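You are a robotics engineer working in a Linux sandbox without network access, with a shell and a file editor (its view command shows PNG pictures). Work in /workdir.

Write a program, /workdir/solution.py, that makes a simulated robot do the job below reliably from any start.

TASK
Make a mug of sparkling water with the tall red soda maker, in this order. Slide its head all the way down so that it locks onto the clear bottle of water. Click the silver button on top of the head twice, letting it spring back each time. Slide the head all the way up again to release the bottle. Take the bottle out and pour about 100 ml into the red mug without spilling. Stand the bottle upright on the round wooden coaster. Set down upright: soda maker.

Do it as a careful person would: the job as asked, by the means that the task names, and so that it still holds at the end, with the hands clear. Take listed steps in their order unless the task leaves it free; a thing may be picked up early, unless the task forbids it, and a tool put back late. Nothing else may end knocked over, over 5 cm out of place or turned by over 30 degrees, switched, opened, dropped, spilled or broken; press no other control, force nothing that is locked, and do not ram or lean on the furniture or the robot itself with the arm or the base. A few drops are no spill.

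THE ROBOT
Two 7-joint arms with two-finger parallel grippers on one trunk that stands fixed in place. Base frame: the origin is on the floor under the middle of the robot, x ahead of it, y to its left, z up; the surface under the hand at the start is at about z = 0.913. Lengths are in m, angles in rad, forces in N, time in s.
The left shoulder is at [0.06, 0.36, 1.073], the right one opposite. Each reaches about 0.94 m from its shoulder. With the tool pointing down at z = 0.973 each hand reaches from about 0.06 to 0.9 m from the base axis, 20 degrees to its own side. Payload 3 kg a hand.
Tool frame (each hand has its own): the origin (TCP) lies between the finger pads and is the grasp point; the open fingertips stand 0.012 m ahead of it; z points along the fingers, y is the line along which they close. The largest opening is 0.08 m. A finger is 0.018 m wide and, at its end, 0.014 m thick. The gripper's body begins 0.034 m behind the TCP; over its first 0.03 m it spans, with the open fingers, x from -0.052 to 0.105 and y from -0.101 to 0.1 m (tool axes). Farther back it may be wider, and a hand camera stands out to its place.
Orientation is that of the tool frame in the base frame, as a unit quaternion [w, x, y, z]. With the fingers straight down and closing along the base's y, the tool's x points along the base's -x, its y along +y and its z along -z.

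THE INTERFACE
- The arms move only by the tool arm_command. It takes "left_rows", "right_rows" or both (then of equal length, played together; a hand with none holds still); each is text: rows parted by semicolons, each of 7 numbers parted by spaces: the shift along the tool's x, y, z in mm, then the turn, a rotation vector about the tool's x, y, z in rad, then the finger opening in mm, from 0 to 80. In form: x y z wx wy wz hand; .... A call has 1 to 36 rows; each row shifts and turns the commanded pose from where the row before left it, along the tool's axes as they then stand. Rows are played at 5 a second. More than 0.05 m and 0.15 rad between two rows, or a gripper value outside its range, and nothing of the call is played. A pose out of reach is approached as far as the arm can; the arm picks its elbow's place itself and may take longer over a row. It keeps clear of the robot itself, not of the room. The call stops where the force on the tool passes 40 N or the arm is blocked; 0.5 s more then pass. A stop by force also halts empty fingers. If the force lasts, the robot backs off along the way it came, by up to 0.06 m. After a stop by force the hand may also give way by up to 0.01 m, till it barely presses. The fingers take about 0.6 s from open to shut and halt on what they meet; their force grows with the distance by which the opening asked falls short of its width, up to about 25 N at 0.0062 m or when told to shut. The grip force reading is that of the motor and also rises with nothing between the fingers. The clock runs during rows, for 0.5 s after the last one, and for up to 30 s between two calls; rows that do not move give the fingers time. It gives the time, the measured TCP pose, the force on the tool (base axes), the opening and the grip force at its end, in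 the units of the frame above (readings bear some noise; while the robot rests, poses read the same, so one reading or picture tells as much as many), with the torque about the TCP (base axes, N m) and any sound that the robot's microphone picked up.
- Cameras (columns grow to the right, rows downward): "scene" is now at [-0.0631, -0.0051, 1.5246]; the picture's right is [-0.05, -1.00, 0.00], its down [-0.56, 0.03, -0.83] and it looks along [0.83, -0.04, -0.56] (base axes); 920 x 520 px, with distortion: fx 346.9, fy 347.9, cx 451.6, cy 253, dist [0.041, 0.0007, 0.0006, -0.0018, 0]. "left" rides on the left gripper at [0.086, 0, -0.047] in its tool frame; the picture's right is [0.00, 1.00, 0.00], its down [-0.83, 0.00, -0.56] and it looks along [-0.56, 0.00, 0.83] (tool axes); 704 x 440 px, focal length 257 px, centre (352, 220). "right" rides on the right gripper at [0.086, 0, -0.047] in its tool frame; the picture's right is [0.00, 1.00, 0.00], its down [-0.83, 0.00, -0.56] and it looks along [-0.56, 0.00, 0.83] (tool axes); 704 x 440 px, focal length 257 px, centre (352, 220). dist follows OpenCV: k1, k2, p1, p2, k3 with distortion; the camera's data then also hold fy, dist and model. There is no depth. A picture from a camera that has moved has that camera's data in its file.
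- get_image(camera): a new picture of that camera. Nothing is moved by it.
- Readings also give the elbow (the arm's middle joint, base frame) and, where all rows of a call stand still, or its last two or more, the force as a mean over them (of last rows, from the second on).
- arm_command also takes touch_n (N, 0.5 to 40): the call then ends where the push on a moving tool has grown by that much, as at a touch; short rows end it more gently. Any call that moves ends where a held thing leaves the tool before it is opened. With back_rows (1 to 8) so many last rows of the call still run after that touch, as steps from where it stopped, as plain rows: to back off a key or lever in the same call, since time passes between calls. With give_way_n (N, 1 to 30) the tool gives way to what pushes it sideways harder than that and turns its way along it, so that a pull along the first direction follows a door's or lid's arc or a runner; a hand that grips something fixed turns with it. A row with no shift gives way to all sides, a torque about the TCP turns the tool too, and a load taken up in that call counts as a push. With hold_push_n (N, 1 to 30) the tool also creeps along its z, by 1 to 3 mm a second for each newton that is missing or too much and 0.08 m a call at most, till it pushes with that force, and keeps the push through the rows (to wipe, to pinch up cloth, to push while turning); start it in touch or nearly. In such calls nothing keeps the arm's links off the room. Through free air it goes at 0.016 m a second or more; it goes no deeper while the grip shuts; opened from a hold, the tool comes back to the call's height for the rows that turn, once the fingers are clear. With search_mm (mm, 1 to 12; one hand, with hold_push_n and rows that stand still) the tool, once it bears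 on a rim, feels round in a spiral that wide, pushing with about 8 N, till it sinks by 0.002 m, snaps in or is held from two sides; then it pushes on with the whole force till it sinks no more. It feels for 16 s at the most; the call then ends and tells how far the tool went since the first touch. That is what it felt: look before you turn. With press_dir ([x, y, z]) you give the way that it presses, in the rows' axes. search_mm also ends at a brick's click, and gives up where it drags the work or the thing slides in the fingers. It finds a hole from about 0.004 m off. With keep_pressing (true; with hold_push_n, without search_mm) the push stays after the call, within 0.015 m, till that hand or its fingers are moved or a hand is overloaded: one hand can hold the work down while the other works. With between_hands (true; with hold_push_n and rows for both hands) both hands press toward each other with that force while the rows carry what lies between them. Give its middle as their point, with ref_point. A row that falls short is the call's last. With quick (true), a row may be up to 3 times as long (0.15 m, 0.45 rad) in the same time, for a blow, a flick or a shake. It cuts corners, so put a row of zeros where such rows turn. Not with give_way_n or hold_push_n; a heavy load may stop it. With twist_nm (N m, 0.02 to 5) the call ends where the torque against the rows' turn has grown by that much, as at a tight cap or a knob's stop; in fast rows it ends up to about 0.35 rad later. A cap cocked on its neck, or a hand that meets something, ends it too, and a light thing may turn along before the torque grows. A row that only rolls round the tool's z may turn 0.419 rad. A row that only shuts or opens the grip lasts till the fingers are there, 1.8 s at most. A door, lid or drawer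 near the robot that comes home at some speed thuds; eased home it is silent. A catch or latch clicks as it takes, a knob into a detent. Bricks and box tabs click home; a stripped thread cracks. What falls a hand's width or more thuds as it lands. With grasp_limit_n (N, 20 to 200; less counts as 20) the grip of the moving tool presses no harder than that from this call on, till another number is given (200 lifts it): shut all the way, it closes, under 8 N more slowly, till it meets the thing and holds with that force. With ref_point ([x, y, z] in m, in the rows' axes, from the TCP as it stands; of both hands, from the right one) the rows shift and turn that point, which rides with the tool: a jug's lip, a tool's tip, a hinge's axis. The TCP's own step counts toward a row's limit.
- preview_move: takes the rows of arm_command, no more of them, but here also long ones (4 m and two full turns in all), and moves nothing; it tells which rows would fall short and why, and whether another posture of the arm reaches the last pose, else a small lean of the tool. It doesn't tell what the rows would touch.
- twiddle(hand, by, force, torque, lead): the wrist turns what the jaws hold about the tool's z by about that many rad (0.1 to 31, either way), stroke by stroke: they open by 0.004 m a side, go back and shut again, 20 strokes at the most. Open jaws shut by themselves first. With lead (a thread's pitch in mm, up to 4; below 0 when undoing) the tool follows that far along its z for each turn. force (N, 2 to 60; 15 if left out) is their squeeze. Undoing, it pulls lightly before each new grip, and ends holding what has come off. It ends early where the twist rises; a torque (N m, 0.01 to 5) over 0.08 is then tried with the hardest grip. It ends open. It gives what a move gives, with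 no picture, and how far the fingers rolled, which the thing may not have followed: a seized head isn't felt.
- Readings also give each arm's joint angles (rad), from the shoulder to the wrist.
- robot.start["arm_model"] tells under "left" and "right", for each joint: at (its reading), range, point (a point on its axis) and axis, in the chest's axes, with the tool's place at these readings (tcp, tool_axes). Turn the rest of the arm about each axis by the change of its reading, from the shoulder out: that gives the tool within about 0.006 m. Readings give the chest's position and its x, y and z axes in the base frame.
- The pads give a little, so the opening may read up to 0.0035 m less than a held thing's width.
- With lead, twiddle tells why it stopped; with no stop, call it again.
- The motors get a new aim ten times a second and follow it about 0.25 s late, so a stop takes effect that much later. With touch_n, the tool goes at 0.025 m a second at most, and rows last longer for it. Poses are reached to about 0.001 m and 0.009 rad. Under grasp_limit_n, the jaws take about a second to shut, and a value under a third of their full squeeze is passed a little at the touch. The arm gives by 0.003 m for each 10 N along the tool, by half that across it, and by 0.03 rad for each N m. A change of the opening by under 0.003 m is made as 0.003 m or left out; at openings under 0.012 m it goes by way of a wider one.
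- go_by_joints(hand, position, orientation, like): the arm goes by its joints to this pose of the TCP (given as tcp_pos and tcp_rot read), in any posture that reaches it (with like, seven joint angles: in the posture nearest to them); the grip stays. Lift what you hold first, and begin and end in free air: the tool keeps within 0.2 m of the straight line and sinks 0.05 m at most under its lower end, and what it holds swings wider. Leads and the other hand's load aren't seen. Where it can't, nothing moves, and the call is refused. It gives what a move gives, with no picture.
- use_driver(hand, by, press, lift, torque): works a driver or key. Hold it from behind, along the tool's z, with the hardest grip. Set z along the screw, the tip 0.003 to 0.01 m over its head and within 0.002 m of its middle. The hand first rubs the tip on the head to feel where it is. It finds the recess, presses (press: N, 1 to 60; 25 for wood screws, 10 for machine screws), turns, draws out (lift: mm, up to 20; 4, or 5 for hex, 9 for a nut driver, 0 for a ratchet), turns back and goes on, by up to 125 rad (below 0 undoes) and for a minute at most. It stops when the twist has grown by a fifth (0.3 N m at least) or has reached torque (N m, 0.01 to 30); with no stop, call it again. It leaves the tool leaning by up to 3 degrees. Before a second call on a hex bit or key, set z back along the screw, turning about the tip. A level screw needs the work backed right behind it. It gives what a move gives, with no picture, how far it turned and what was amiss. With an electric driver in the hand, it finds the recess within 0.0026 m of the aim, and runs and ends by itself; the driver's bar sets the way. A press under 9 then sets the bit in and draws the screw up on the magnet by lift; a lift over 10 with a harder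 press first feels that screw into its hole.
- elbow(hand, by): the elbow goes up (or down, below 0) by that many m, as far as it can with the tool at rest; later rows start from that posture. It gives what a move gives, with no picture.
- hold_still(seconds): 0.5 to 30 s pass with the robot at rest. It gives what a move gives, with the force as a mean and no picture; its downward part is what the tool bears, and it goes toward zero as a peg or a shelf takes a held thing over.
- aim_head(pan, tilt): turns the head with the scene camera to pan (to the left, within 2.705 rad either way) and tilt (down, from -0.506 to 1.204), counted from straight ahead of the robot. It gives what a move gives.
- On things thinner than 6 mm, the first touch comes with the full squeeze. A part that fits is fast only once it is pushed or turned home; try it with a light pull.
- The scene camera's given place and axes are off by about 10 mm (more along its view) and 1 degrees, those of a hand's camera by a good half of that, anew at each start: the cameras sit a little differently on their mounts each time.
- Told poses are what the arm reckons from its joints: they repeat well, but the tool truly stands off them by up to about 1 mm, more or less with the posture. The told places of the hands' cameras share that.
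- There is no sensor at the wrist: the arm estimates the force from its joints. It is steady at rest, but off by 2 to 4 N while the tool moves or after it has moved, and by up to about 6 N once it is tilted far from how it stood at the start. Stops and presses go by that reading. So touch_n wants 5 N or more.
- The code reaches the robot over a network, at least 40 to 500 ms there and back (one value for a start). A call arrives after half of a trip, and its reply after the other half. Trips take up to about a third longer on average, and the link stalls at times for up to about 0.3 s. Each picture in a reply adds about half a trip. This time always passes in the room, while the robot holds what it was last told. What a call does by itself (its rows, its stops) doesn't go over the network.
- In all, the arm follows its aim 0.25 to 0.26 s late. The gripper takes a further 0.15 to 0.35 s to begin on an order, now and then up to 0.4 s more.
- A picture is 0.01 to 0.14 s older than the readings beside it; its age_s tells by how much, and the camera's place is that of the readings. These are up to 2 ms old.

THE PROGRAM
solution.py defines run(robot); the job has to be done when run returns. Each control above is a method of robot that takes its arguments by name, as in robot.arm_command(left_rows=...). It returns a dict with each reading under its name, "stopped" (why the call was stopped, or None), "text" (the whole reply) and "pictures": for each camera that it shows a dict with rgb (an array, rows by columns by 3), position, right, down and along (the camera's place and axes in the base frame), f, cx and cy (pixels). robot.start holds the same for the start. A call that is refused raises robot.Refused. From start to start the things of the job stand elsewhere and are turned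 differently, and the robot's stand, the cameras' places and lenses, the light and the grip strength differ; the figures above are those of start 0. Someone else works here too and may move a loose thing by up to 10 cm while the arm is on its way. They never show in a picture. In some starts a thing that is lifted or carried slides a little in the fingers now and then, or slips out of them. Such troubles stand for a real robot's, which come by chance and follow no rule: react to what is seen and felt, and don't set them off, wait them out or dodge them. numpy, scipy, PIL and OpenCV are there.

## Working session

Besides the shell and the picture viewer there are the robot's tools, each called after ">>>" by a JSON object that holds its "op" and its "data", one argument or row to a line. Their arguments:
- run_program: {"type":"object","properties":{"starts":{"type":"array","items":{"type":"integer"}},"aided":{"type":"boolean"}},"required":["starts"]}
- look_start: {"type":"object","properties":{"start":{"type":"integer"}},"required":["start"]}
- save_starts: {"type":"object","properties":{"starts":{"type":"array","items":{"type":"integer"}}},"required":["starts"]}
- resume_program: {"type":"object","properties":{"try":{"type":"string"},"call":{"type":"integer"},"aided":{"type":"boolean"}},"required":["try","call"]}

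Start 0 reads:
t: 0.0
left_tcp_pos: [0.5731, 0.3599, 1.306]
left_tcp_rot: [0.0, 0.0, 1.0, 0.0]
left_force: [0.0, 0.0, 0.0]
left_ft_torque: [0.0, 0.0, 0.0]
left_finger_gap: 0.08
left_gripper_force: 0.1
left_joint angles: [0.044, -0.101, -0.04, 1.58, -0.003, 1.663, 0.003]
left_elbow: [0.1102, 0.3609, 1.3962]
right_tcp_pos: [0.2793, -0.1866, 1.5309]
right_tcp_rot: [0.0, 0.0, 1.0, 0.0]
right_force: [0.0, 0.0, 0.0]
right_ft_torque: [0.0, 0.0, 0.0]
right_finger_gap: 0.08
right_gripper_force: 0.1
right_joint angles: [0.515, -0.283, 0.089, 1.025, 0.037, 2.398, 0.628]
right_elbow: [0.048, -0.3581, 1.399]
chest position: [0.0001, 0.0, 1.073]
chest axes: [[1.0, 0.0, 0.0], [0.0, 1.0, 0.0], [0.0, 0.0, 1.0]]
head pan, tilt: [-0.051, 0.597]
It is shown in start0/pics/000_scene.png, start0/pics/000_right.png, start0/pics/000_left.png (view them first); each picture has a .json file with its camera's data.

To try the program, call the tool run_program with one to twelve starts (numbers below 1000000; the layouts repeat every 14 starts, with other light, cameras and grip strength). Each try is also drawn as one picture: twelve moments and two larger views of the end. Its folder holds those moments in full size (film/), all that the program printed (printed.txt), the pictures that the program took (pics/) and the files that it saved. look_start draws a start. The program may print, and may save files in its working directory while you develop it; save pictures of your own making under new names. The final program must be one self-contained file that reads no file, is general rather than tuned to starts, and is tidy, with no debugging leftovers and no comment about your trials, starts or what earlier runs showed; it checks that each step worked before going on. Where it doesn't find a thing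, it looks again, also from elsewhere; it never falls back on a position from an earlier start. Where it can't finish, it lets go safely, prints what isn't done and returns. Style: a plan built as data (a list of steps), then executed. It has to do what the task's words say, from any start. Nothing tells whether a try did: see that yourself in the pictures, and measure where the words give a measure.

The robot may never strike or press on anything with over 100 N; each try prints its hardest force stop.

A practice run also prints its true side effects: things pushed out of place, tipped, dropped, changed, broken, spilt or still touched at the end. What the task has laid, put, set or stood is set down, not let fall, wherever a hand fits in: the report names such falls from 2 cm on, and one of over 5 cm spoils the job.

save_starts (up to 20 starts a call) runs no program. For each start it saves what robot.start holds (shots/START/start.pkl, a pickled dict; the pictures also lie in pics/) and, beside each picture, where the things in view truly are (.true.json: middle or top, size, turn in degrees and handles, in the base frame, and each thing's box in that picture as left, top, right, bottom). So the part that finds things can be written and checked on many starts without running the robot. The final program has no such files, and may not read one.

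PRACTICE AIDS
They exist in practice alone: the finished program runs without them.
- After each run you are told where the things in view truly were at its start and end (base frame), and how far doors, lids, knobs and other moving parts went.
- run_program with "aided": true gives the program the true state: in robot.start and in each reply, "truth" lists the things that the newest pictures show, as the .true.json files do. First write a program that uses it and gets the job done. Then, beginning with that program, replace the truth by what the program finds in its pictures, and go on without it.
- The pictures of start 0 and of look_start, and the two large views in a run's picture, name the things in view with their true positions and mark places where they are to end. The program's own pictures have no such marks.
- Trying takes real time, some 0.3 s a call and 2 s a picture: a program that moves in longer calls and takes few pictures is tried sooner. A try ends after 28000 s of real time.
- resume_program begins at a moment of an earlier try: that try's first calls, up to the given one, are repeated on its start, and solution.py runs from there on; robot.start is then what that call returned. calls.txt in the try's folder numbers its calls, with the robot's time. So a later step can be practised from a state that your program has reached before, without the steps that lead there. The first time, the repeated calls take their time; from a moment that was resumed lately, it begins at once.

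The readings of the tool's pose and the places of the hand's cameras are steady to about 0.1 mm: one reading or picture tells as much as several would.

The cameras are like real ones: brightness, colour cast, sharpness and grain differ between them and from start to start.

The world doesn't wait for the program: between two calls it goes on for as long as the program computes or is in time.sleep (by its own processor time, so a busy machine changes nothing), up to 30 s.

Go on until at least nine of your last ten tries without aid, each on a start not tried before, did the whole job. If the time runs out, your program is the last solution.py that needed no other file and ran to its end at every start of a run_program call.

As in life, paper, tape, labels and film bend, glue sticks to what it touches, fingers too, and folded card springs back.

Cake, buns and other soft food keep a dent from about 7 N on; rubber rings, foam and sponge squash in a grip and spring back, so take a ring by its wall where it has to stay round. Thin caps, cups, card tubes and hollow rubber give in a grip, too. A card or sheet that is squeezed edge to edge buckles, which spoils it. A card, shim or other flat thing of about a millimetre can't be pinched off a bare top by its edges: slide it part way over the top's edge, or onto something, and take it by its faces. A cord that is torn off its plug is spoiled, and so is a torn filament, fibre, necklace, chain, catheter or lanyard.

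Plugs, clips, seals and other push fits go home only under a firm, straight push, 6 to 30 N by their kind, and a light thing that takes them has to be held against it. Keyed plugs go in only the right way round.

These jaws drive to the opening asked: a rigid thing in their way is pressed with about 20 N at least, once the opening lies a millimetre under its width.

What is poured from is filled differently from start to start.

```bash
cd /workdir; ls -laR . | head -50; for f in start0/pics/*.json; do echo $f; cat $f; echo; done; nproc; free -g; python3 -V; pip list 2>/dev/null
```

```text
.:
total 16
drwxr-xr-x  4 agent agent 4096 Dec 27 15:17 .
drwxr-xr-x 22 root  root  4096 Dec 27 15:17 ..
drwxr-xr-x  2 agent agent 4096 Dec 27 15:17 pics
drwxr-xr-x  3 agent agent 4096 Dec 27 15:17 start0

./pics:
total 8
drwxr-xr-x 2 agent agent 4096 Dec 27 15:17 .
drwxr-xr-x 4 agent agent 4096 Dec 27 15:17 ..

./start0:
total 12
drwxr-xr-x 3 agent agent 4096 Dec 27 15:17 .
drwxr-xr-x 4 agent agent 4096 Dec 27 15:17 ..
drwxr-xr-x 2 agent agent 4096 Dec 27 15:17 pics

./start0/pics:
total 1744
drwxr-xr-x 2 agent agent   4096 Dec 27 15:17 .
drwxr-xr-x 3 agent agent   4096 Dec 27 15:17 ..
-rw-r--r-- 1 agent agent    196 Jan  1  1970 000_left.json
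-rw-r--r-- 1 agent agent 481001 Jan  1  1970 000_left.png
-rw-r--r-- 1 agent agent    196 Jan  1  1970 000_right.json
-rw-r--r-- 1 agent agent 488515 Jan  1  1970 000_right.png
-rw-r--r-- 1 agent agent    277 Jan  1  1970 000_scene.json
-rw-r--r-- 1 agent agent 787341 Jan  1  1970 000_scene.png
start0/pics/000_left.json
{"position": [0.4877, 0.3596, 1.3542], "right": [-0.0003, 1.0, 0.0006], "down": [0.8263, -0.0001, 0.5633], "along": [0.5633, 0.0006, -0.8263], "f": 256.8, "cx": 352.0, "cy": 220.0, "age_s": 0.033}
start0/pics/000_right.json
{"position": [0.1927, -0.1859, 1.5783], "right": [-0.0006, 1.0, 0.0006], "down": [0.8262, 0.0001, 0.5634], "along": [0.5634, 0.0009, -0.8262], "f": 256.8, "cx": 352.0, "cy": 220.0, "age_s": 0.049}
start0/pics/000_scene.json
{"position": [-0.0631, -0.0051, 1.5246], "right": [-0.0499, -0.9988, 0.0], "down": [-0.5611, 0.028, -0.8273], "along": [0.8263, -0.0413, -0.5618], "f": 346.9, "cx": 451.6, "cy": 253.0, "fy": 347.9, "dist": [0.041, 0.0007, 0.0006, -0.0018, 0], "model": "radial", "age_s": 0.047}
2
               total        used        free      shared  buff/cache   available
Mem:               3           0           3           0           0           3
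Swap:              0           0           0
Python 3.13.15
```

View /workdir/start0/pics/000_scene.png

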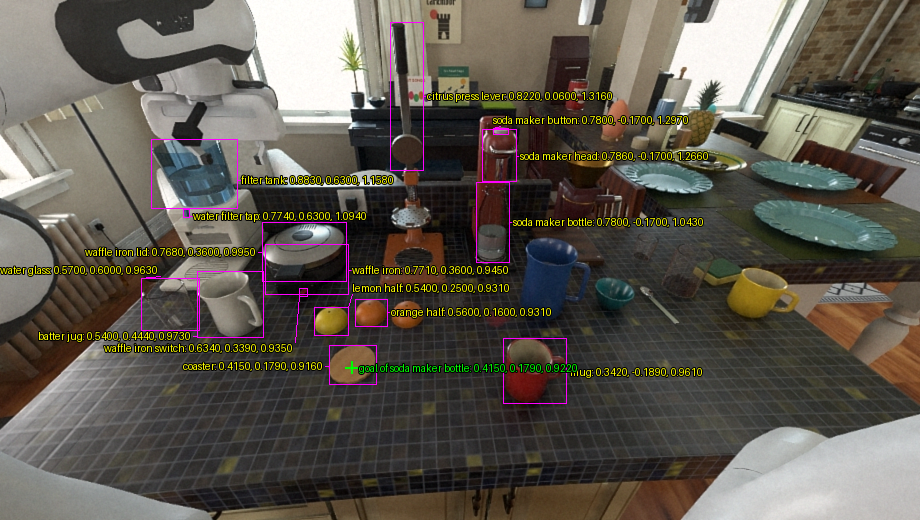

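View /workdir/start0/pics/000_right.png

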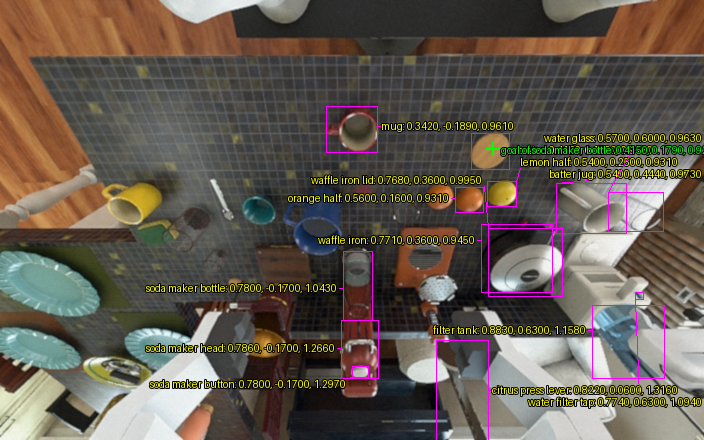

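View /workdir/start0/pics/000_left.png

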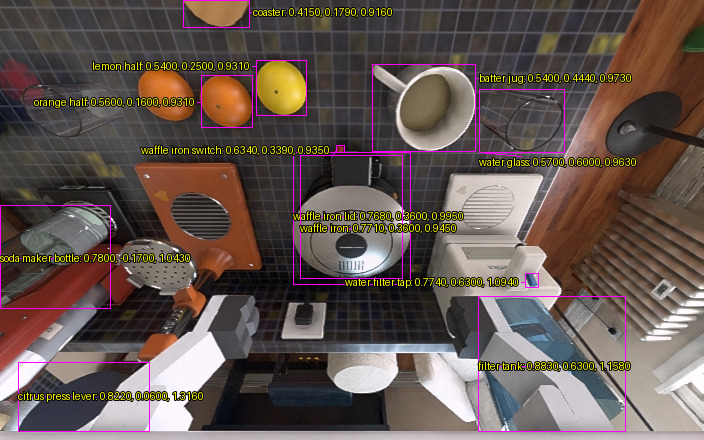

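>>> {"op": "save_starts", "data": {
  "starts": [0,1,2,3,4,5,6,7,8,9,10,11,12,13,14,15,16,17,18,19]
}}

```text
shots/0: start.pkl, pics/000_scene.true.json, pics/000_right.true.json, pics/000_left.true.json
shots/1: start.pkl, pics/000_scene.true.json, pics/000_right.true.json, pics/000_left.true.json
shots/2: start.pkl, pics/000_scene.true.json, pics/000_right.true.json, pics/000_left.true.json
shots/3: start.pkl, pics/000_scene.true.json, pics/000_right.true.json, pics/000_left.true.json
shots/4: start.pkl, pics/000_scene.true.json, pics/000_right.true.json, pics/000_left.true.json
shots/5: start.pkl, pics/000_scene.true.json, pics/000_right.true.json, pics/000_left.true.json
shots/6: start.pkl, pics/000_scene.true.json, pics/000_right.true.json, pics/000_left.true.json
shots/7: start.pkl, pics/000_scene.true.json, pics/000_right.true.json, pics/000_left.true.json
shots/8: start.pkl, pics/000_scene.true.json, pics/000_right.true.json, pics/000_left.true.json
shots/9: start.pkl, pics/000_scene.true.json, pics/000_right.true.json, pics/000_left.true.json
shots/10: start.pkl, pics/000_scene.true.json, pics/000_right.true.json, pics/000_left.true.json
shots/11: start.pkl, pics/000_scene.true.json, pics/000_right.true.json, pics/000_left.true.json
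shots/12: start.pkl, pics/000_scene.true.json, pics/000_right.true.json, pics/000_left.true.json
shots/13: start.pkl, pics/000_scene.true.json, pics/000_right.true.json, pics/000_left.true.json
shots/14: start.pkl, pics/000_scene.true.json, pics/000_right.true.json, pics/000_left.true.json
shots/15: start.pkl, pics/000_scene.true.json, pics/000_right.true.json, pics/000_left.true.json
shots/16: start.pkl, pics/000_scene.true.json, pics/000_right.true.json, pics/000_left.true.json
shots/17: start.pkl, pics/000_scene.true.json, pics/000_right.true.json, pics/000_left.true.json
shots/18: start.pkl, pics/000_scene.true.json, pics/000_right.true.json, pics/000_left.true.json
shots/19: start.pkl, pics/000_scene.true.json, pics/000_right.true.json, pics/000_left.true.json
```

```bash
cd /workdir; ls shots/0 shots/0/pics; cat shots/0/pics/000_scene.true.json; python3 -c "
import pickle
s=pickle.load(open('shots/0/start.pkl','rb'))
for k,v in s.items():
    if k=='pictures':
        for c,p in v.items(): print(c,{a:(b if a!='rgb' else b.shape) for a,b in p.items()})
    else: print(k,repr(v))
"; python3 -c "import numpy,scipy,cv2,PIL;print(numpy.__version__,scipy.__version__,cv2.__version__,PIL.__version__)"; python3 -c "import matplotlib"
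```

```text
shots/0:
pics
start.pkl

shots/0/pics:
000_left.json
000_left.png
000_left.true.json
000_right.json
000_right.png
000_right.true.json
000_scene.json
000_scene.png
000_scene.true.json
{"time_s": 0.0, "things": [{"name": "soda maker head", "centre": [0.786, -0.17, 1.266], "handles": [[0.708, -0.17, 1.268]], "moves": "slides", "axis": [0.0, 0.0, -1.0], "now": 0.0, "shut_open": [0.0, 0.083], "box": [482, 129, 516, 181]}, {"name": "soda maker button", "centre": [0.78, -0.17, 1.297], "handles": [[0.78, -0.17, 1.301]], "moves": "slides", "axis": [0.0, 0.0, -1.0], "now": -0.0, "shut_open": [0.0, 0.004], "box": [493, 128, 508, 134]}, {"name": "soda maker bottle", "centre": [0.78, -0.17, 1.043], "size": [0.084, 0.08, 0.22], "yaw": -90.0, "tilt": 0, "foot_top_z": [0.933, 1.153], "box": [476, 182, 509, 262]}, {"name": "mug", "centre": [0.342, -0.189, 0.961], "size": [0.117, 0.084, 0.095], "yaw": -87.0, "tilt": 0, "foot_top_z": [0.913, 1.008], "box": [503, 338, 566, 403]}, {"name": "coaster", "centre": [0.415, 0.179, 0.916], "size": [0.096, 0.096, 0.006], "yaw": -32.0, "tilt": 0, "foot_top_z": [0.913, 0.919], "box": [329, 345, 376, 384]}, {"name": "batter jug", "centre": [0.54, 0.444, 0.973], "size": [0.133, 0.09, 0.121], "yaw": -120.0, "tilt": 0, "foot_top_z": [0.913, 1.034], "box": [197, 271, 263, 337]}, {"name": "waffle iron lid", "centre": [0.768, 0.36, 0.995], "handles": [[0.632, 0.36, 0.991]], "moves": "turns", "axis": [0.0, 1.0, 0.0], "pivot": [0.888, 0.36, 0.985], "now": -0.0, "shut_open": [0.0, 100.0], "box": [262, 222, 346, 281]}, {"name": "waffle iron switch", "centre": [0.634, 0.339, 0.935], "handles": [[0.629, 0.341, 0.935]], "moves": "turns", "axis": [0.0, 0.0, 1.0], "pivot": [0.645, 0.335, 0.935], "now": 0.0, "shut_open": [0.0, 38.0], "box": [299, 288, 307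, 296]}, {"name": "citrus press lever", "centre": [0.822, 0.06, 1.316], "handles": [[0.796, 0.06, 1.468]], "moves": "turns", "axis": [0.0, -1.0, 0.0], "pivot": [0.882, 0.06, 1.147], "now": -75.0, "shut_open": [-75.0, 0.0], "box": [390, 22, 423, 170]}, {"name": "lemon half", "centre": [0.54, 0.25, 0.931], "size": [0.076, 0.076, 0.036], "yaw": -90.0, "tilt": 0, "foot_top_z": [0.913, 0.949], "box": [314, 307, 348, 335]}, {"name": "water filter tap", "centre": [0.774, 0.63, 1.094], "handles": [[0.776, 0.63, 1.099]], "moves": "turns", "axis": [0.0, -1.0, 0.0], "pivot": [0.77, 0.63, 1.083], "now": -0.0, "shut_open": [0.0, 38.0], "box": [183, 209, 189, 217]}, {"name": "waffle iron", "centre": [0.771, 0.36, 0.945], "size": [0.21, 0.253, 0.063], "yaw": -90.0, "tilt": 0, "foot_top_z": [0.913, 0.976], "box": [265, 244, 348, 294]}, {"name": "water glass", "centre": [0.57, 0.6, 0.963], "size": [0.072, 0.072, 0.1], "yaw": -90.0, "tilt": 0, "foot_top_z": [0.913, 1.013], "box": [141, 278, 199, 330]}, {"name": "orange half", "centre": [0.56, 0.16, 0.931], "size": [0.076, 0.076, 0.036], "yaw": -90.0, "tilt": 0, "foot_top_z": [0.913, 0.949], "box": [355, 299, 387, 326]}, {"name": "filter tank", "centre": [0.883, 0.63, 1.158], "size": [0.132, 0.131, 0.15], "yaw": -90.0, "tilt": 0, "foot_top_z": [1.083, 1.233], "box": [151, 139, 237, 208]}]}stopped None
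text 't: 0.0\nleft_tcp_pos: [0.5731, 0.3599, 1.306]\nleft_tcp_rot: [0.0, 0.0, 1.0, 0.0]\nleft_force: [0.0, 0.0, 0.0]\nleft_ft_torque: [0.0, 0.0, 0.0]\nleft_finger_gap: 0.08\nleft_gripper_force: 0.1\nleft_joint angles: [0.044, -0.101, -0.04, 1.58, -0.003, 1.663, 0.003]\nleft_elbow: [0.1102, 0.3609, 1.3962]\nright_tcp_pos: [0.2793, -0.1866, 1.5309]\nright_tcp_rot: [0.0, 0.0, 1.0, 0.0]\nright_force: [0.0, 0.0, 0.0]\nright_ft_torque: [0.0, 0.0, 0.0]\nright_finger_gap: 0.08\nright_gripper_force: 0.1\nright_joint angles: [0.515, -0.283, 0.089, 1.025, 0.037, 2.398, 0.628]\nright_elbow: [0.048, -0.3581, 1.399]\nchest position: [0.0001, 0.0, 1.073]\nchest axes: [[1.0, 0.0, 0.0], [0.0, 1.0, 0.0], [0.0, 0.0, 1.0]]\nhead pan, tilt: [-0.051, 0.597]'
t 0.0
left_tcp_pos [0.5731, 0.3599, 1.306]
left_tcp_rot [0.0, 0.0, 1.0, 0.0]
left_force [0.0, 0.0, 0.0]
left_ft_torque [0.0, 0.0, 0.0]
left_finger_gap 0.08
left_gripper_force 0.1
left_joint angles [0.044, -0.101, -0.04, 1.58, -0.003, 1.663, 0.003]
left_elbow [0.1102, 0.3609, 1.3962]
right_tcp_pos [0.2793, -0.1866, 1.5309]
right_tcp_rot [0.0, 0.0, 1.0, 0.0]
right_force [0.0, 0.0, 0.0]
right_ft_torque [0.0, 0.0, 0.0]
right_finger_gap 0.08
right_gripper_force 0.1
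right_joint angles [0.515, -0.283, 0.089, 1.025, 0.037, 2.398, 0.628]
right_elbow [0.048, -0.3581, 1.399]
chest position [0.0001, 0.0, 1.073]
chest axes [[1.0, 0.0, 0.0], [0.0, 1.0, 0.0], [0.0, 0.0, 1.0]]
head pan, tilt [-0.051, 0.597]
scene {'position': array([-0.0631, -0.0051,  1.5246]), 'right': array([-0.0499, -0.9988,  0.    ]), 'down': array([-0.5611,  0.028 , -0.8273]), 'along': array([ 0.8263, -0.0413, -0.5618]), 'f': 346.9, 'cx': 451.6, 'cy': 253.0, 'fy': 347.9, 'dist': array([ 0.041 ,  0.0007,  0.0006, -0.0018,  0.    ]), 'model': 'radial', 'age_s': 0.047, 'rgb': (520, 920, 3)}
right {'position': array([ 0.1927, -0.1859,  1.5783]), 'right': array([-6.e-04,  1.e+00,  6.e-04]), 'down': array([8.262e-01, 1.000e-04, 5.634e-01]), 'along': array([ 0.5634,  0.0009, -0.8262]), 'f': 256.8, 'cx': 352.0, 'cy': 220.0, 'age_s': 0.049, 'rgb': (440, 704, 3)}
left {'position': array([0.4877, 0.3596, 1.3542]), 'right': array([-3.e-04,  1.e+00,  6.e-04]), 'down': array([ 8.263e-01, -1.000e-04,  5.633e-01]), 'along': array([ 5.633e-01,  6.000e-04, -8.263e-01]), 'f': 256.8, 'cx': 352.0, 'cy': 220.0, 'age_s': 0.033, 'rgb': (440, 704, 3)}
arm_model {'left': {'at': [0.04363, -0.10053, -0.04014, 1.57917, -0.00419, 1.66312, 0.00297], 'range': [[-2.86234, 2.86234], [-1.72788, 1.72788], [-2.86234, 2.86234], [0.10472, 3.03687], [-2.86234, 2.86234], [-0.57596, 3.12414], [-3.64774, 2.07694]], 'point': [[0.06, 0.36, 0.0], [0.06, 0.36, 0.0], [0.0283, 0.3614, 0.3144], [0.1104, 0.3611, 0.3227], [0.4852, 0.3602, 0.4402], [0.4852, 0.3602, 0.4402], [0.5732, 0.3599, 0.3331]], 'axis': [[0.0, 0.0, -1.0], [0.0435, 0.9991, 0.0], [0.1003, -0.0044, -0.995], [0.0037, 1.0, -0.004], [-0.9958, 0.0033, -0.092], [0.0033, 1.0, 0.0002], [0.0001, -0.0002, 1.0]], 'slides': [False, False, False, False, False, False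, False], 'tcp': [0.5732, 0.36, 0.2331], 'tool_axes': [[-1.0, 0.0004, 0.0001], [0.0004, 1.0, 0.0002], [-0.0001, 0.0002, -1.0]]}, 'right': {'at': [0.514, -0.28205, 0.08971, 1.02468, 0.03735, 2.39756, 0.62762], 'range': [[-2.86234, 2.86234], [-1.72788, 1.72788], [-2.86234, 2.86234], [0.10472, 3.03687], [-2.86234, 2.86234], [-0.57596, 3.12414], [-3.64774, 2.07694]], 'point': [[0.06, -0.36, 0.0], [0.06, -0.36, 0.0], [-0.0166, -0.4032, 0.3035], [0.0485, -0.358, 0.3264], [0.2081, -0.2385, 0.6648], [0.2081, -0.2385, 0.6648], [0.2793, -0.1868, 0.5578]], 'axis': [[0.0, 0.0, 1.0], [-0.4917, 0.8708, 0.0], [-0.2424, -0.1369, 0.9605], [-0.5647, 0.8249, -0.025], [0.5482, 0.3975, 0.7358], [-0.5873, 0.8093, 0.0004], [-0.0002, 0.0003, -1.0]], 'slides': [False, False, False, False, False, False, False], 'tcp': [0.2793, -0.1867, 0.4578], 'tool_axes': [[-1.0, -0.0001, 0.0002], [-0.0001, 1.0, 0.0003], [-0.0002, 0.0003, -1.0]]}}
2.3.5 1.16.1 4.12.0 12.3.0Traceback (most recent call last):
  File "<string>", line 1, in <module>
    import matplotlib
ModuleNotFoundError: No module named 'matplotlib'
```

```bash
cd /workdir; mkdir -p dev; cat > dev/summ.py <<'E'
import pickle,json,glob,numpy as np,cv2
for i in range(20):
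    s=pickle.load(open(f'shots/{i}/start.pkl','rb'))
    th={}
    for c in ['scene','left','right']:
        for t in json.load(open(f'shots/{i}/pics/000_{c}.true.json'))['things']: th[t['name']]=t
    print(i,'L',s['left_tcp_pos'],s['left_tcp_rot'],'R',s['right_tcp_pos'],s['right_tcp_rot'],s['head pan, tilt'],s['chest position'], s['scene']['position'],s['scene']['f'],s['left']['f'])
    for n in ['soda maker head','soda maker button','soda maker bottle','mug','coaster']:
        t=th.get(n)
        print('   ',n, None if t is None else (t['centre'],t.get('handles'),t.get('size'),t.get('yaw'),t.get('shut_open'),t.get('foot_top_z')))
    print('    others',[(n,t['centre'][:2]) for n,t in th.items() if not n.startswith('soda') and n not in('mug','coaster')])
for k in range(4):
    ims=[cv2.imread(f'shots/{i}/pics/000_scene.png') for i in range(4*k,4*k+4)]
    cv2.imwrite(f'dev/m{k}.png',np.vstack([np.hstack(ims[:2]),np.hstack(ims[2:])]))
E
python3 dev/summ.py
```

```text
Traceback (most recent call last):
  File "/workdir/dev/summ.py", line 7, in <module>
    print(i,'L',s['left_tcp_pos'],s['left_tcp_rot'],'R',s['right_tcp_pos'],s['right_tcp_rot'],s['head pan, tilt'],s['chest position'], s['scene']['position'],s['scene']['f'],s['left']['f'])
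                                                                                                                                       ~^^^^^^^^^
KeyError: 'scene'
```

```bash
cd /workdir; sed -i "s/s\['scene'\]/s['pictures']['scene']/g; s/s\['left'\]/s['pictures']['left']/g" dev/summ.py; python3 dev/summ.py
```

```text
0 L [0.5731, 0.3599, 1.306] [0.0, 0.0, 1.0, 0.0] R [0.2793, -0.1866, 1.5309] [0.0, 0.0, 1.0, 0.0] [-0.051, 0.597] [0.0001, 0.0, 1.073] [-0.0631 -0.0051  1.5246] 346.9 256.8
    soda maker head ([0.786, -0.17, 1.266], [[0.708, -0.17, 1.268]], None, None, [0.0, 0.083], None)
    soda maker button ([0.78, -0.17, 1.297], [[0.78, -0.17, 1.301]], None, None, [0.0, 0.004], None)
    soda maker bottle ([0.78, -0.17, 1.043], None, [0.084, 0.08, 0.22], -90.0, None, [0.933, 1.153])
    mug ([0.342, -0.189, 0.961], None, [0.117, 0.084, 0.095], -87.0, None, [0.913, 1.008])
    coaster ([0.415, 0.179, 0.916], None, [0.096, 0.096, 0.006], -32.0, None, [0.913, 0.919])
    others [('batter jug', [0.54, 0.444]), ('waffle iron lid', [0.768, 0.36]), ('waffle iron switch', [0.634, 0.339]), ('citrus press lever', [0.822, 0.06]), ('lemon half', [0.54, 0.25]), ('water filter tap', [0.774, 0.63]), ('waffle iron', [0.771, 0.36]), ('water glass', [0.57, 0.6]), ('orange half', [0.56, 0.16]), ('filter tank', [0.883, 0.63])]
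1 L [0.3146, 0.1193, 1.5303] [-0.001, 0.0, 1.0, 0.001] R [0.2927, -0.1627, 1.5304] [-0.001, 0.0, 1.0, 0.0] [0.18, 0.667] [-0.0001, 0.0003, 1.073] [-0.0676  0.0175  1.5177] 349.1 256.8
    soda maker head ([0.786, -0.07, 1.266], [[0.708, -0.07, 1.268]], None, None, [0.0, 0.083], None)
    soda maker button ([0.78, -0.07, 1.297], [[0.78, -0.07, 1.301]], None, None, [0.0, 0.004], None)
    soda maker bottle ([0.78, -0.07, 1.043], None, [0.084, 0.08, 0.22], -90.0, None, [0.933, 1.153])
    mug ([0.295, -0.211, 0.961], None, [0.117, 0.084, 0.095], -58.0, None, [0.913, 1.008])
    coaster ([0.412, 0.222, 0.916], None, [0.096, 0.096, 0.006], 157.0, None, [0.913, 0.919])
    others []
2 L [0.2946, 0.1616, 1.531] [0.0, 0.0, 1.0, 0.001] R [0.3107, -0.1289, 1.5303] [0.0, 0.001, 1.0, 0.0] [-0.04, 0.625] [-0.0001, -0.0001, 1.0731] [-0.0643 -0.004   1.5218] 420.8 256.8
    soda maker head ([0.786, 0.03, 1.266], [[0.708, 0.03, 1.268]], None, None, [0.0, 0.083], None)
    soda maker button ([0.78, 0.03, 1.297], [[0.78, 0.03, 1.301]], None, None, [0.0, 0.004], None)
    soda maker bottle ([0.78, 0.03, 1.043], None, [0.084, 0.08, 0.22], -90.0, None, [0.933, 1.153])
    mug ([0.246, -0.196, 0.961], None, [0.117, 0.084, 0.095], -107.0, None, [0.913, 1.008])
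    coaster ([0.433, 0.327, 0.916], None, [0.096, 0.096, 0.006], -115.0, None, [0.913, 0.919])
    others []
3 L [0.2541, 0.2193, 1.5313] [0.002, 0.001, 1.0, -0.001] R [0.5728, -0.36, 1.3072] [0.001, 0.0, 1.0, 0.001] [-0.01, 0.531] [0.0, -0.0001, 1.0731] [-6.0700e-02 -1.0000e-03  1.5315e+00] 359.9 256.8
    soda maker head ([0.786, 0.23, 1.266], [[0.708, 0.23, 1.268]], None, None, [0.0, 0.083], None)
    soda maker button ([0.78, 0.23, 1.297], [[0.78, 0.23, 1.301]], None, None, [0.0, 0.004], None)
    soda maker bottle ([0.78, 0.23, 1.043], None, [0.084, 0.08, 0.22], -90.0, None, [0.933, 1.153])
    mug ([0.529, -0.393, 0.961], None, [0.117, 0.084, 0.095], -130.0, None, [0.913, 1.008])
    coaster ([0.431, 0.328, 0.916], None, [0.096, 0.096, 0.006], 172.0, None, [0.913, 0.919])
    others [('coffee bean jar', [0.62, -0.26]), ('sponge', [0.67, -0.4]), ('coffee mill crank', [0.81, -0.148]), ('ground coffee glass', [0.76, -0.23]), ('teaspoon', [0.558, -0.17]), ('coffee mill hopper', [0.81, -0.02])]
4 L [0.3065, 0.1378, 1.5308] [0.0, 0.0, 1.0, 0.0] R [0.2988, -0.1549, 1.5312] [0.001, 0.002, 1.0, 0.001] [-0.279, 0.614] [0.0, -0.0, 1.073] [-0.0676 -0.0277  1.5228] 389.5 256.8
    soda maker head ([0.836, -0.02, 1.266], [[0.758, -0.02, 1.268]], None, None, [0.0, 0.083], None)
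    soda maker button ([0.83, -0.02, 1.297], [[0.83, -0.02, 1.301]], None, None, [0.0, 0.004], None)
    soda maker bottle ([0.83, -0.02, 1.043], None, [0.084, 0.08, 0.22], -90.0, None, [0.933, 1.153])
    mug ([0.34, -0.337, 0.961], None, [0.117, 0.084, 0.095], -67.0, None, [0.913, 1.008])
    coaster ([0.363, 0.103, 0.916], None, [0.096, 0.096, 0.006], -95.0, None, [0.913, 0.919])
    others []
5 L [0.5732, 0.3602, 1.3062] [0.0, 0.0, 1.0, 0.0] R [0.2758, -0.1913, 1.5309] [-0.001, 0.001, 1.0, 0.0] [-0.108, 0.642] [-0.0, 0.0001, 1.0729] [-0.0654 -0.0107  1.5201] 426.5 256.8
    soda maker head ([0.786, -0.07, 1.266], [[0.708, -0.07, 1.268]], None, None, [0.0, 0.083], None)
    soda maker button ([0.78, -0.07, 1.297], [[0.78, -0.07, 1.301]], None, None, [0.0, 0.004], None)
    soda maker bottle ([0.78, -0.07, 1.043], None, [0.084, 0.08, 0.22], -90.0, None, [0.933, 1.153])
    mug ([0.303, -0.231, 0.961], None, [0.117, 0.084, 0.095], 175.0, None, [0.913, 1.008])
    coaster ([0.254, -0.019, 0.916], None, [0.096, 0.096, 0.006], -155.0, None, [0.913, 0.919])
    others [('citrus press lever', [0.822, 0.16]), ('waffle iron lid', [0.768, 0.46]), ('lemon half', [0.54, 0.35]), ('waffle iron switch', [0.634, 0.439]), ('batter jug', [0.54, 0.544]), ('orange half', [0.55, 0.17]), ('waffle iron', [0.771, 0.46])]
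6 L [0.5733, 0.3594, 1.3067] [0.001, 0.001, 1.0, 0.0] R [0.2742, -0.1947, 1.5305] [0.0, 0.001, 1.0, 0.0] [-0.11, 0.586] [0.0, 0.0, 1.0729] [-0.0633 -0.0112  1.5256] 378.6 256.8
    soda maker head ([0.786, -0.17, 1.266], [[0.708, -0.17, 1.268]], None, None, [0.0, 0.083], None)
    soda maker button ([0.78, -0.17, 1.297], [[0.78, -0.17, 1.301]], None, None, [0.0, 0.004], None)
    soda maker bottle ([0.78, -0.17, 1.043], None, [0.084, 0.08, 0.22], -90.0, None, [0.933, 1.153])
    mug ([0.387, -0.292, 0.961], None, [0.117, 0.084, 0.095], 166.0, None, [0.913, 1.008])
    coaster ([0.382, 0.167, 0.916], None, [0.096, 0.096, 0.006], 177.0, None, [0.913, 0.919])
    others [('batter jug', [0.541, 0.443]), ('waffle iron lid', [0.768, 0.36]), ('waffle iron switch', [0.634, 0.339]), ('citrus press lever', [0.822, 0.06]), ('lemon half', [0.54, 0.25]), ('water filter tap', [0.774, 0.63]), ('waffle iron', [0.772, 0.36]), ('water glass', [0.57, 0.6]), ('orange half', [0.56, 0.16]), ('filter tank', [0.883, 0.63])]
7 L [0.3176, 0.109, 1.5303] [0.0, 0.0, 1.0, 0.0] R [0.2952, -0.1594, 1.5303] [-0.001, -0.001, 1.0, 0.0] [-0.047, 0.642] [-0.0001, 0.0002, 1.0728] [-0.0649 -0.0046  1.52  ] 407.5 256.8
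    soda maker head ([0.786, -0.07, 1.266], [[0.708, -0.07, 1.268]], None, None, [0.0, 0.083], None)
    soda maker button ([0.78, -0.07, 1.297], [[0.78, -0.07, 1.301]], None, None, [0.0, 0.004], None)
    soda maker bottle ([0.78, -0.07, 1.043], None, [0.084, 0.08, 0.22], -90.0, None, [0.933, 1.153])
    mug ([0.272, -0.131, 0.961], None, [0.117, 0.084, 0.095], 152.0, None, [0.913, 1.008])
    coaster ([0.331, 0.146, 0.916], None, [0.096, 0.096, 0.006], -98.0, None, [0.913, 0.919])
    others []
8 L [0.3055, 0.1401, 1.5303] [0.0, -0.001, 1.0, 0.0] R [0.573, -0.36, 1.3063] [0.0, 0.0, 1.0, 0.0] [0.035, 0.634] [-0.0, 0.0, 1.0731] [-0.0645  0.0035  1.5209] 333.5 256.8
    soda maker head ([0.786, 0.03, 1.266], [[0.708, 0.03, 1.268]], None, None, [0.0, 0.083], None)
    soda maker button ([0.78, 0.03, 1.297], [[0.78, 0.03, 1.301]], None, None, [0.0, 0.004], None)
    soda maker bottle ([0.78, 0.03, 1.043], None, [0.084, 0.08, 0.22], -90.0, None, [0.933, 1.153])
    mug ([0.529, -0.593, 0.961], None, [0.117, 0.084, 0.095], -130.0, None, [0.913, 1.008])
    coaster ([0.301, 0.347, 0.916], None, [0.096, 0.096, 0.006], 151.0, None, [0.913, 0.919])
    others [('coffee mill hopper', [0.81, -0.22]), ('coffee mill crank', [0.81, -0.348]), ('coffee bean jar', [0.62, -0.46]), ('grounds cup', [0.57, -0.25]), ('teaspoon', [0.558, -0.37]), ('ground coffee glass', [0.76, -0.43]), ('water pitcher', [0.564, -0.087]), ('coffee mill', [0.83, -0.227])]
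9 L [0.5734, 0.3603, 1.3068] [0.001, -0.001, 1.0, 0.0] R [0.2682, -0.2024, 1.5301] [-0.003, 0.0, 1.0, -0.001] [-0.056, 0.614] [-0.0001, -0.0, 1.0729] [-0.0609 -0.0059  1.5208] 402.0 256.8
    soda maker head ([0.786, -0.17, 1.266], [[0.708, -0.17, 1.268]], None, None, [0.0, 0.083], None)
    soda maker button ([0.78, -0.17, 1.297], [[0.78, -0.17, 1.301]], None, None, [0.0, 0.004], None)
    soda maker bottle ([0.78, -0.17, 1.043], None, [0.084, 0.08, 0.22], -90.0, None, [0.933, 1.153])
    mug ([0.423, -0.115, 0.961], None, [0.117, 0.084, 0.095], 158.0, None, [0.913, 1.008])
    coaster ([0.283, 0.101, 0.916], None, [0.096, 0.096, 0.006], 97.0, None, [0.913, 0.919])
    others [('batter jug', [0.541, 0.443]), ('waffle iron lid', [0.768, 0.36]), ('waffle iron switch', [0.634, 0.339]), ('citrus press lever', [0.822, 0.06]), ('lemon half', [0.54, 0.25]), ('water filter tap', [0.774, 0.63]), ('waffle iron', [0.772, 0.36]), ('water glass', [0.57, 0.6]), ('orange half', [0.56, 0.16]), ('filter tank', [0.883, 0.63])]
10 L [0.5733, 0.3598, 1.3069] [0.001, 0.0, 1.0, 0.0] R [0.3045, -0.1418, 1.5305] [0.0, 0.001, 1.0, 0.0] [0.052, 0.632] [0.0001, 0.0, 1.0731] [-0.0646  0.0052  1.521 ] 338.8 256.8
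    soda maker head ([0.836, -0.02, 1.266], [[0.758, -0.02, 1.268]], None, None, [0.0, 0.083], None)
    soda maker button ([0.83, -0.02, 1.297], [[0.83, -0.02, 1.301]], None, None, [0.0, 0.004], None)
    soda maker bottle ([0.83, -0.02, 1.043], None, [0.084, 0.08, 0.22], -90.0, None, [0.933, 1.153])
    mug ([0.316, -0.279, 0.961], None, [0.117, 0.084, 0.095], -77.0, None, [0.913, 1.008])
    coaster ([0.398, 0.217, 0.916], None, [0.096, 0.096, 0.006], -148.0, None, [0.913, 0.919])
    others [('citrus press lever', [0.872, 0.21]), ('lemon half', [0.59, 0.4]), ('orange half', [0.6, 0.22]), ('waffle iron switch', [0.684, 0.489]), ('batter jug', [0.591, 0.593]), ('waffle iron lid', [0.818, 0.51]), ('press glass', [0.61, 0.11])]
11 L [0.5732, 0.3598, 1.3067] [0.0, 0.0, 1.0, 0.0] R [0.2648, -0.2071, 1.5305] [-0.001, 0.0, 1.0, 0.0] [-0.093, 0.606] [-0.0001, -0.0, 1.0728] [-0.0639 -0.0092  1.5236] 419.1 256.8
    soda maker head ([0.786, -0.17, 1.266], [[0.708, -0.17, 1.268]], None, None, [0.0, 0.083], None)
    soda maker button ([0.78, -0.17, 1.297], [[0.78, -0.17, 1.301]], None, None, [0.0, 0.004], None)
    soda maker bottle ([0.78, -0.17, 1.043], None, [0.084, 0.08, 0.22], -90.0, None, [0.933, 1.153])
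    mug ([0.302, -0.307, 0.961], None, [0.117, 0.084, 0.095], -159.0, None, [0.913, 1.008])
    coaster ([0.405, 0.044, 0.916], None, [0.096, 0.096, 0.006], -162.0, None, [0.913, 0.919])
    others [('batter jug', [0.541, 0.443]), ('waffle iron lid', [0.768, 0.36]), ('waffle iron switch', [0.634, 0.339]), ('citrus press lever', [0.822, 0.06]), ('lemon half', [0.54, 0.25]), ('water filter tap', [0.774, 0.63]), ('waffle iron', [0.772, 0.36]), ('water glass', [0.57, 0.6]), ('orange half', [0.56, 0.16]), ('filter tank', [0.883, 0.63])]
12 L [0.5735, 0.3601, 1.3059] [0.0, 0.0, 1.0, 0.0] R [0.2611, -0.2112, 1.5305] [0.0, 0.001, 1.0, 0.001] [-0.452, 0.625] [0.0001, 0.0, 1.0732] [-0.0742 -0.0437  1.5218] 338.2 256.8
    soda maker head ([0.786, -0.17, 1.266], [[0.708, -0.17, 1.268]], None, None, [0.0, 0.083], None)
    soda maker button ([0.78, -0.17, 1.297], [[0.78, -0.17, 1.301]], None, None, [0.0, 0.004], None)
    soda maker bottle ([0.78, -0.17, 1.043], None, [0.084, 0.08, 0.22], -90.0, None, [0.933, 1.153])
    mug ([0.418, -0.091, 0.961], None, [0.117, 0.084, 0.095], 0.0, None, [0.913, 1.008])
    coaster ([0.368, 0.04, 0.916], None, [0.096, 0.096, 0.006], 3.0, None, [0.913, 0.919])
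    others [('batter jug', [0.541, 0.443]), ('waffle iron lid', [0.768, 0.36]), ('waffle iron switch', [0.634, 0.339]), ('citrus press lever', [0.822, 0.06]), ('lemon half', [0.54, 0.25]), ('water filter tap', [0.774, 0.63]), ('waffle iron', [0.772, 0.36]), ('water glass', [0.57, 0.6]), ('orange half', [0.56, 0.16]), ('filter tank', [0.883, 0.63])]
13 L [0.3051, 0.1405, 1.5311] [0.0, 0.0, 1.0, 0.0] R [0.3067, -0.1371, 1.5309] [0.001, 0.0, 1.0, 0.0] [-0.113, 0.578] [0.0001, -0.0001, 1.0728] [-0.0629 -0.0115  1.5266] 336.1 256.8
    soda maker head ([0.836, 0.08, 1.266], [[0.758, 0.08, 1.268]], None, None, [0.0, 0.083], None)
    soda maker button ([0.83, 0.08, 1.297], [[0.83, 0.08, 1.301]], None, None, [0.0, 0.004], None)
    soda maker bottle ([0.83, 0.08, 1.043], None, [0.084, 0.08, 0.22], -90.0, None, [0.933, 1.153])
    mug ([0.423, -0.173, 0.961], None, [0.117, 0.084, 0.095], 18.0, None, [0.913, 1.008])
    coaster ([0.465, 0.073, 0.916], None, [0.096, 0.096, 0.006], 76.0, None, [0.913, 0.919])
    others []
14 L [0.5731, 0.3601, 1.3062] [0.0, 0.0, 1.0, 0.0] R [0.2797, -0.186, 1.5309] [0.0, 0.0, 1.0, 0.0] [0.216, 0.634] [0.0001, 0.0001, 1.0729] [-0.0668  0.0213  1.5209] 372.7 256.8
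    soda maker head ([0.786, -0.17, 1.266], [[0.708, -0.17, 1.268]], None, None, [0.0, 0.083], None)
    soda maker button ([0.78, -0.17, 1.297], [[0.78, -0.17, 1.301]], None, None, [0.0, 0.004], None)
    soda maker bottle ([0.78, -0.17, 1.043], None, [0.084, 0.08, 0.22], -90.0, None, [0.933, 1.153])
    mug ([0.342, -0.189, 0.961], None, [0.117, 0.084, 0.095], -87.0, None, [0.913, 1.008])
    coaster ([0.415, 0.179, 0.916], None, [0.096, 0.096, 0.006], -32.0, None, [0.913, 0.919])
    others [('batter jug', [0.54, 0.444]), ('waffle iron lid', [0.768, 0.36]), ('waffle iron switch', [0.634, 0.339]), ('citrus press lever', [0.822, 0.06]), ('lemon half', [0.54, 0.25]), ('water filter tap', [0.774, 0.63]), ('waffle iron', [0.771, 0.36]), ('water glass', [0.57, 0.6]), ('orange half', [0.56, 0.16]), ('filter tank', [0.883, 0.63])]
15 L [0.3127, 0.1206, 1.5311] [0.001, 0.001, 1.0, -0.001] R [0.3111, -0.1269, 1.5305] [0.0, 0.001, 1.0, 0.001] [-0.079, 0.6] [-0.0001, -0.0, 1.0729] [-0.0635 -0.0079  1.5243] 434.8 256.8
    soda maker head ([0.786, -0.07, 1.266], [[0.708, -0.07, 1.268]], None, None, [0.0, 0.083], None)
    soda maker button ([0.78, -0.07, 1.297], [[0.78, -0.07, 1.301]], None, None, [0.0, 0.004], None)
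    soda maker bottle ([0.78, -0.07, 1.043], None, [0.084, 0.08, 0.22], -90.0, None, [0.933, 1.153])
    mug ([0.295, -0.211, 0.961], None, [0.117, 0.084, 0.095], -58.0, None, [0.913, 1.008])
    coaster ([0.412, 0.222, 0.916], None, [0.096, 0.096, 0.006], 157.0, None, [0.913, 0.919])
    others []
16 L [0.3123, 0.123, 1.5311] [0.0, 0.0, 1.0, 0.0] R [0.3053, -0.1393, 1.5305] [0.0, 0.0, 1.0, 0.0] [0.168, 0.635] [-0.0001, -0.0001, 1.0729] [-0.066   0.0165  1.5208] 362.1 256.8
    soda maker head ([0.786, 0.03, 1.266], [[0.708, 0.03, 1.268]], None, None, [0.0, 0.083], None)
    soda maker button ([0.78, 0.03, 1.297], [[0.78, 0.03, 1.301]], None, None, [0.0, 0.004], None)
    soda maker bottle ([0.78, 0.03, 1.043], None, [0.084, 0.08, 0.22], -90.0, None, [0.933, 1.153])
    mug ([0.246, -0.196, 0.961], None, [0.117, 0.084, 0.095], -107.0, None, [0.913, 1.008])
    coaster ([0.433, 0.327, 0.916], None, [0.096, 0.096, 0.006], -115.0, None, [0.913, 0.919])
    others []
17 L [0.2489, 0.2249, 1.5309] [0.0, 0.001, 1.0, -0.001] R [0.5736, -0.3593, 1.3056] [-0.001, -0.002, 1.0, 0.0] [0.091, 0.555] [-0.0, 0.0002, 1.0732] [-0.0619  0.0093  1.529 ] 437.6 256.8
    soda maker head ([0.786, 0.23, 1.266], [[0.708, 0.23, 1.268]], None, None, [0.0, 0.083], None)
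    soda maker button ([0.78, 0.23, 1.297], [[0.78, 0.23, 1.301]], None, None, [0.0, 0.004], None)
    soda maker bottle ([0.78, 0.23, 1.043], None, [0.084, 0.08, 0.22], -90.0, None, [0.933, 1.153])
    mug ([0.529, -0.393, 0.961], None, [0.117, 0.084, 0.095], -130.0, None, [0.913, 1.008])
    coaster ([0.431, 0.328, 0.916], None, [0.096, 0.096, 0.006], 172.0, None, [0.913, 0.919])
    others [('coffee bean jar', [0.62, -0.26]), ('sponge', [0.67, -0.4]), ('coffee mill crank', [0.81, -0.148]), ('ground coffee glass', [0.76, -0.23]), ('teaspoon', [0.558, -0.17]), ('coffee mill hopper', [0.81, -0.02])]
18 L [0.3095, 0.1305, 1.5309] [0.0, 0.0, 1.0, 0.0] R [0.3004, -0.1505, 1.5302] [-0.001, 0.0, 1.0, -0.001] [-0.079, 0.565] [-0.0, 0.0, 1.073] [-0.0623 -0.0079  1.5277] 426.2 256.8
    soda maker head ([0.836, -0.02, 1.266], [[0.758, -0.02, 1.268]], None, None, [0.0, 0.083], None)
    soda maker button ([0.83, -0.02, 1.297], [[0.83, -0.02, 1.301]], None, None, [0.0, 0.004], None)
    soda maker bottle ([0.83, -0.02, 1.043], None, [0.084, 0.08, 0.22], -90.0, None, [0.933, 1.153])
    mug ([0.34, -0.337, 0.961], None, [0.117, 0.084, 0.095], -67.0, None, [0.913, 1.008])
    coaster ([0.363, 0.103, 0.916], None, [0.096, 0.096, 0.006], -95.0, None, [0.913, 0.919])
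    others []
19 L [0.5734, 0.3601, 1.3056] [-0.001, -0.001, 1.0, 0.0] R [0.2926, -0.1657, 1.5309] [0.0, 0.0, 1.0, 0.0] [-0.473, 0.667] [-0.0001, -0.0001, 1.0731] [-0.0768 -0.0447  1.5176] 324.5 256.8
    soda maker head ([0.786, -0.07, 1.266], [[0.708, -0.07, 1.268]], None, None, [0.0, 0.083], None)
    soda maker button ([0.78, -0.07, 1.297], [[0.78, -0.07, 1.301]], None, None, [0.0, 0.004], None)
    soda maker bottle ([0.78, -0.07, 1.043], None, [0.084, 0.08, 0.22], -90.0, None, [0.933, 1.153])
    mug ([0.303, -0.231, 0.961], None, [0.117, 0.084, 0.095], 175.0, None, [0.913, 1.008])
    coaster ([0.254, -0.019, 0.916], None, [0.096, 0.096, 0.006], -155.0, None, [0.913, 0.919])
    others [('citrus press lever', [0.822, 0.16]), ('waffle iron lid', [0.768, 0.46]), ('lemon half', [0.54, 0.35]), ('waffle iron switch', [0.634, 0.439]), ('batter jug', [0.54, 0.544]), ('orange half', [0.55, 0.17]), ('waffle iron', [0.771, 0.46])]
```

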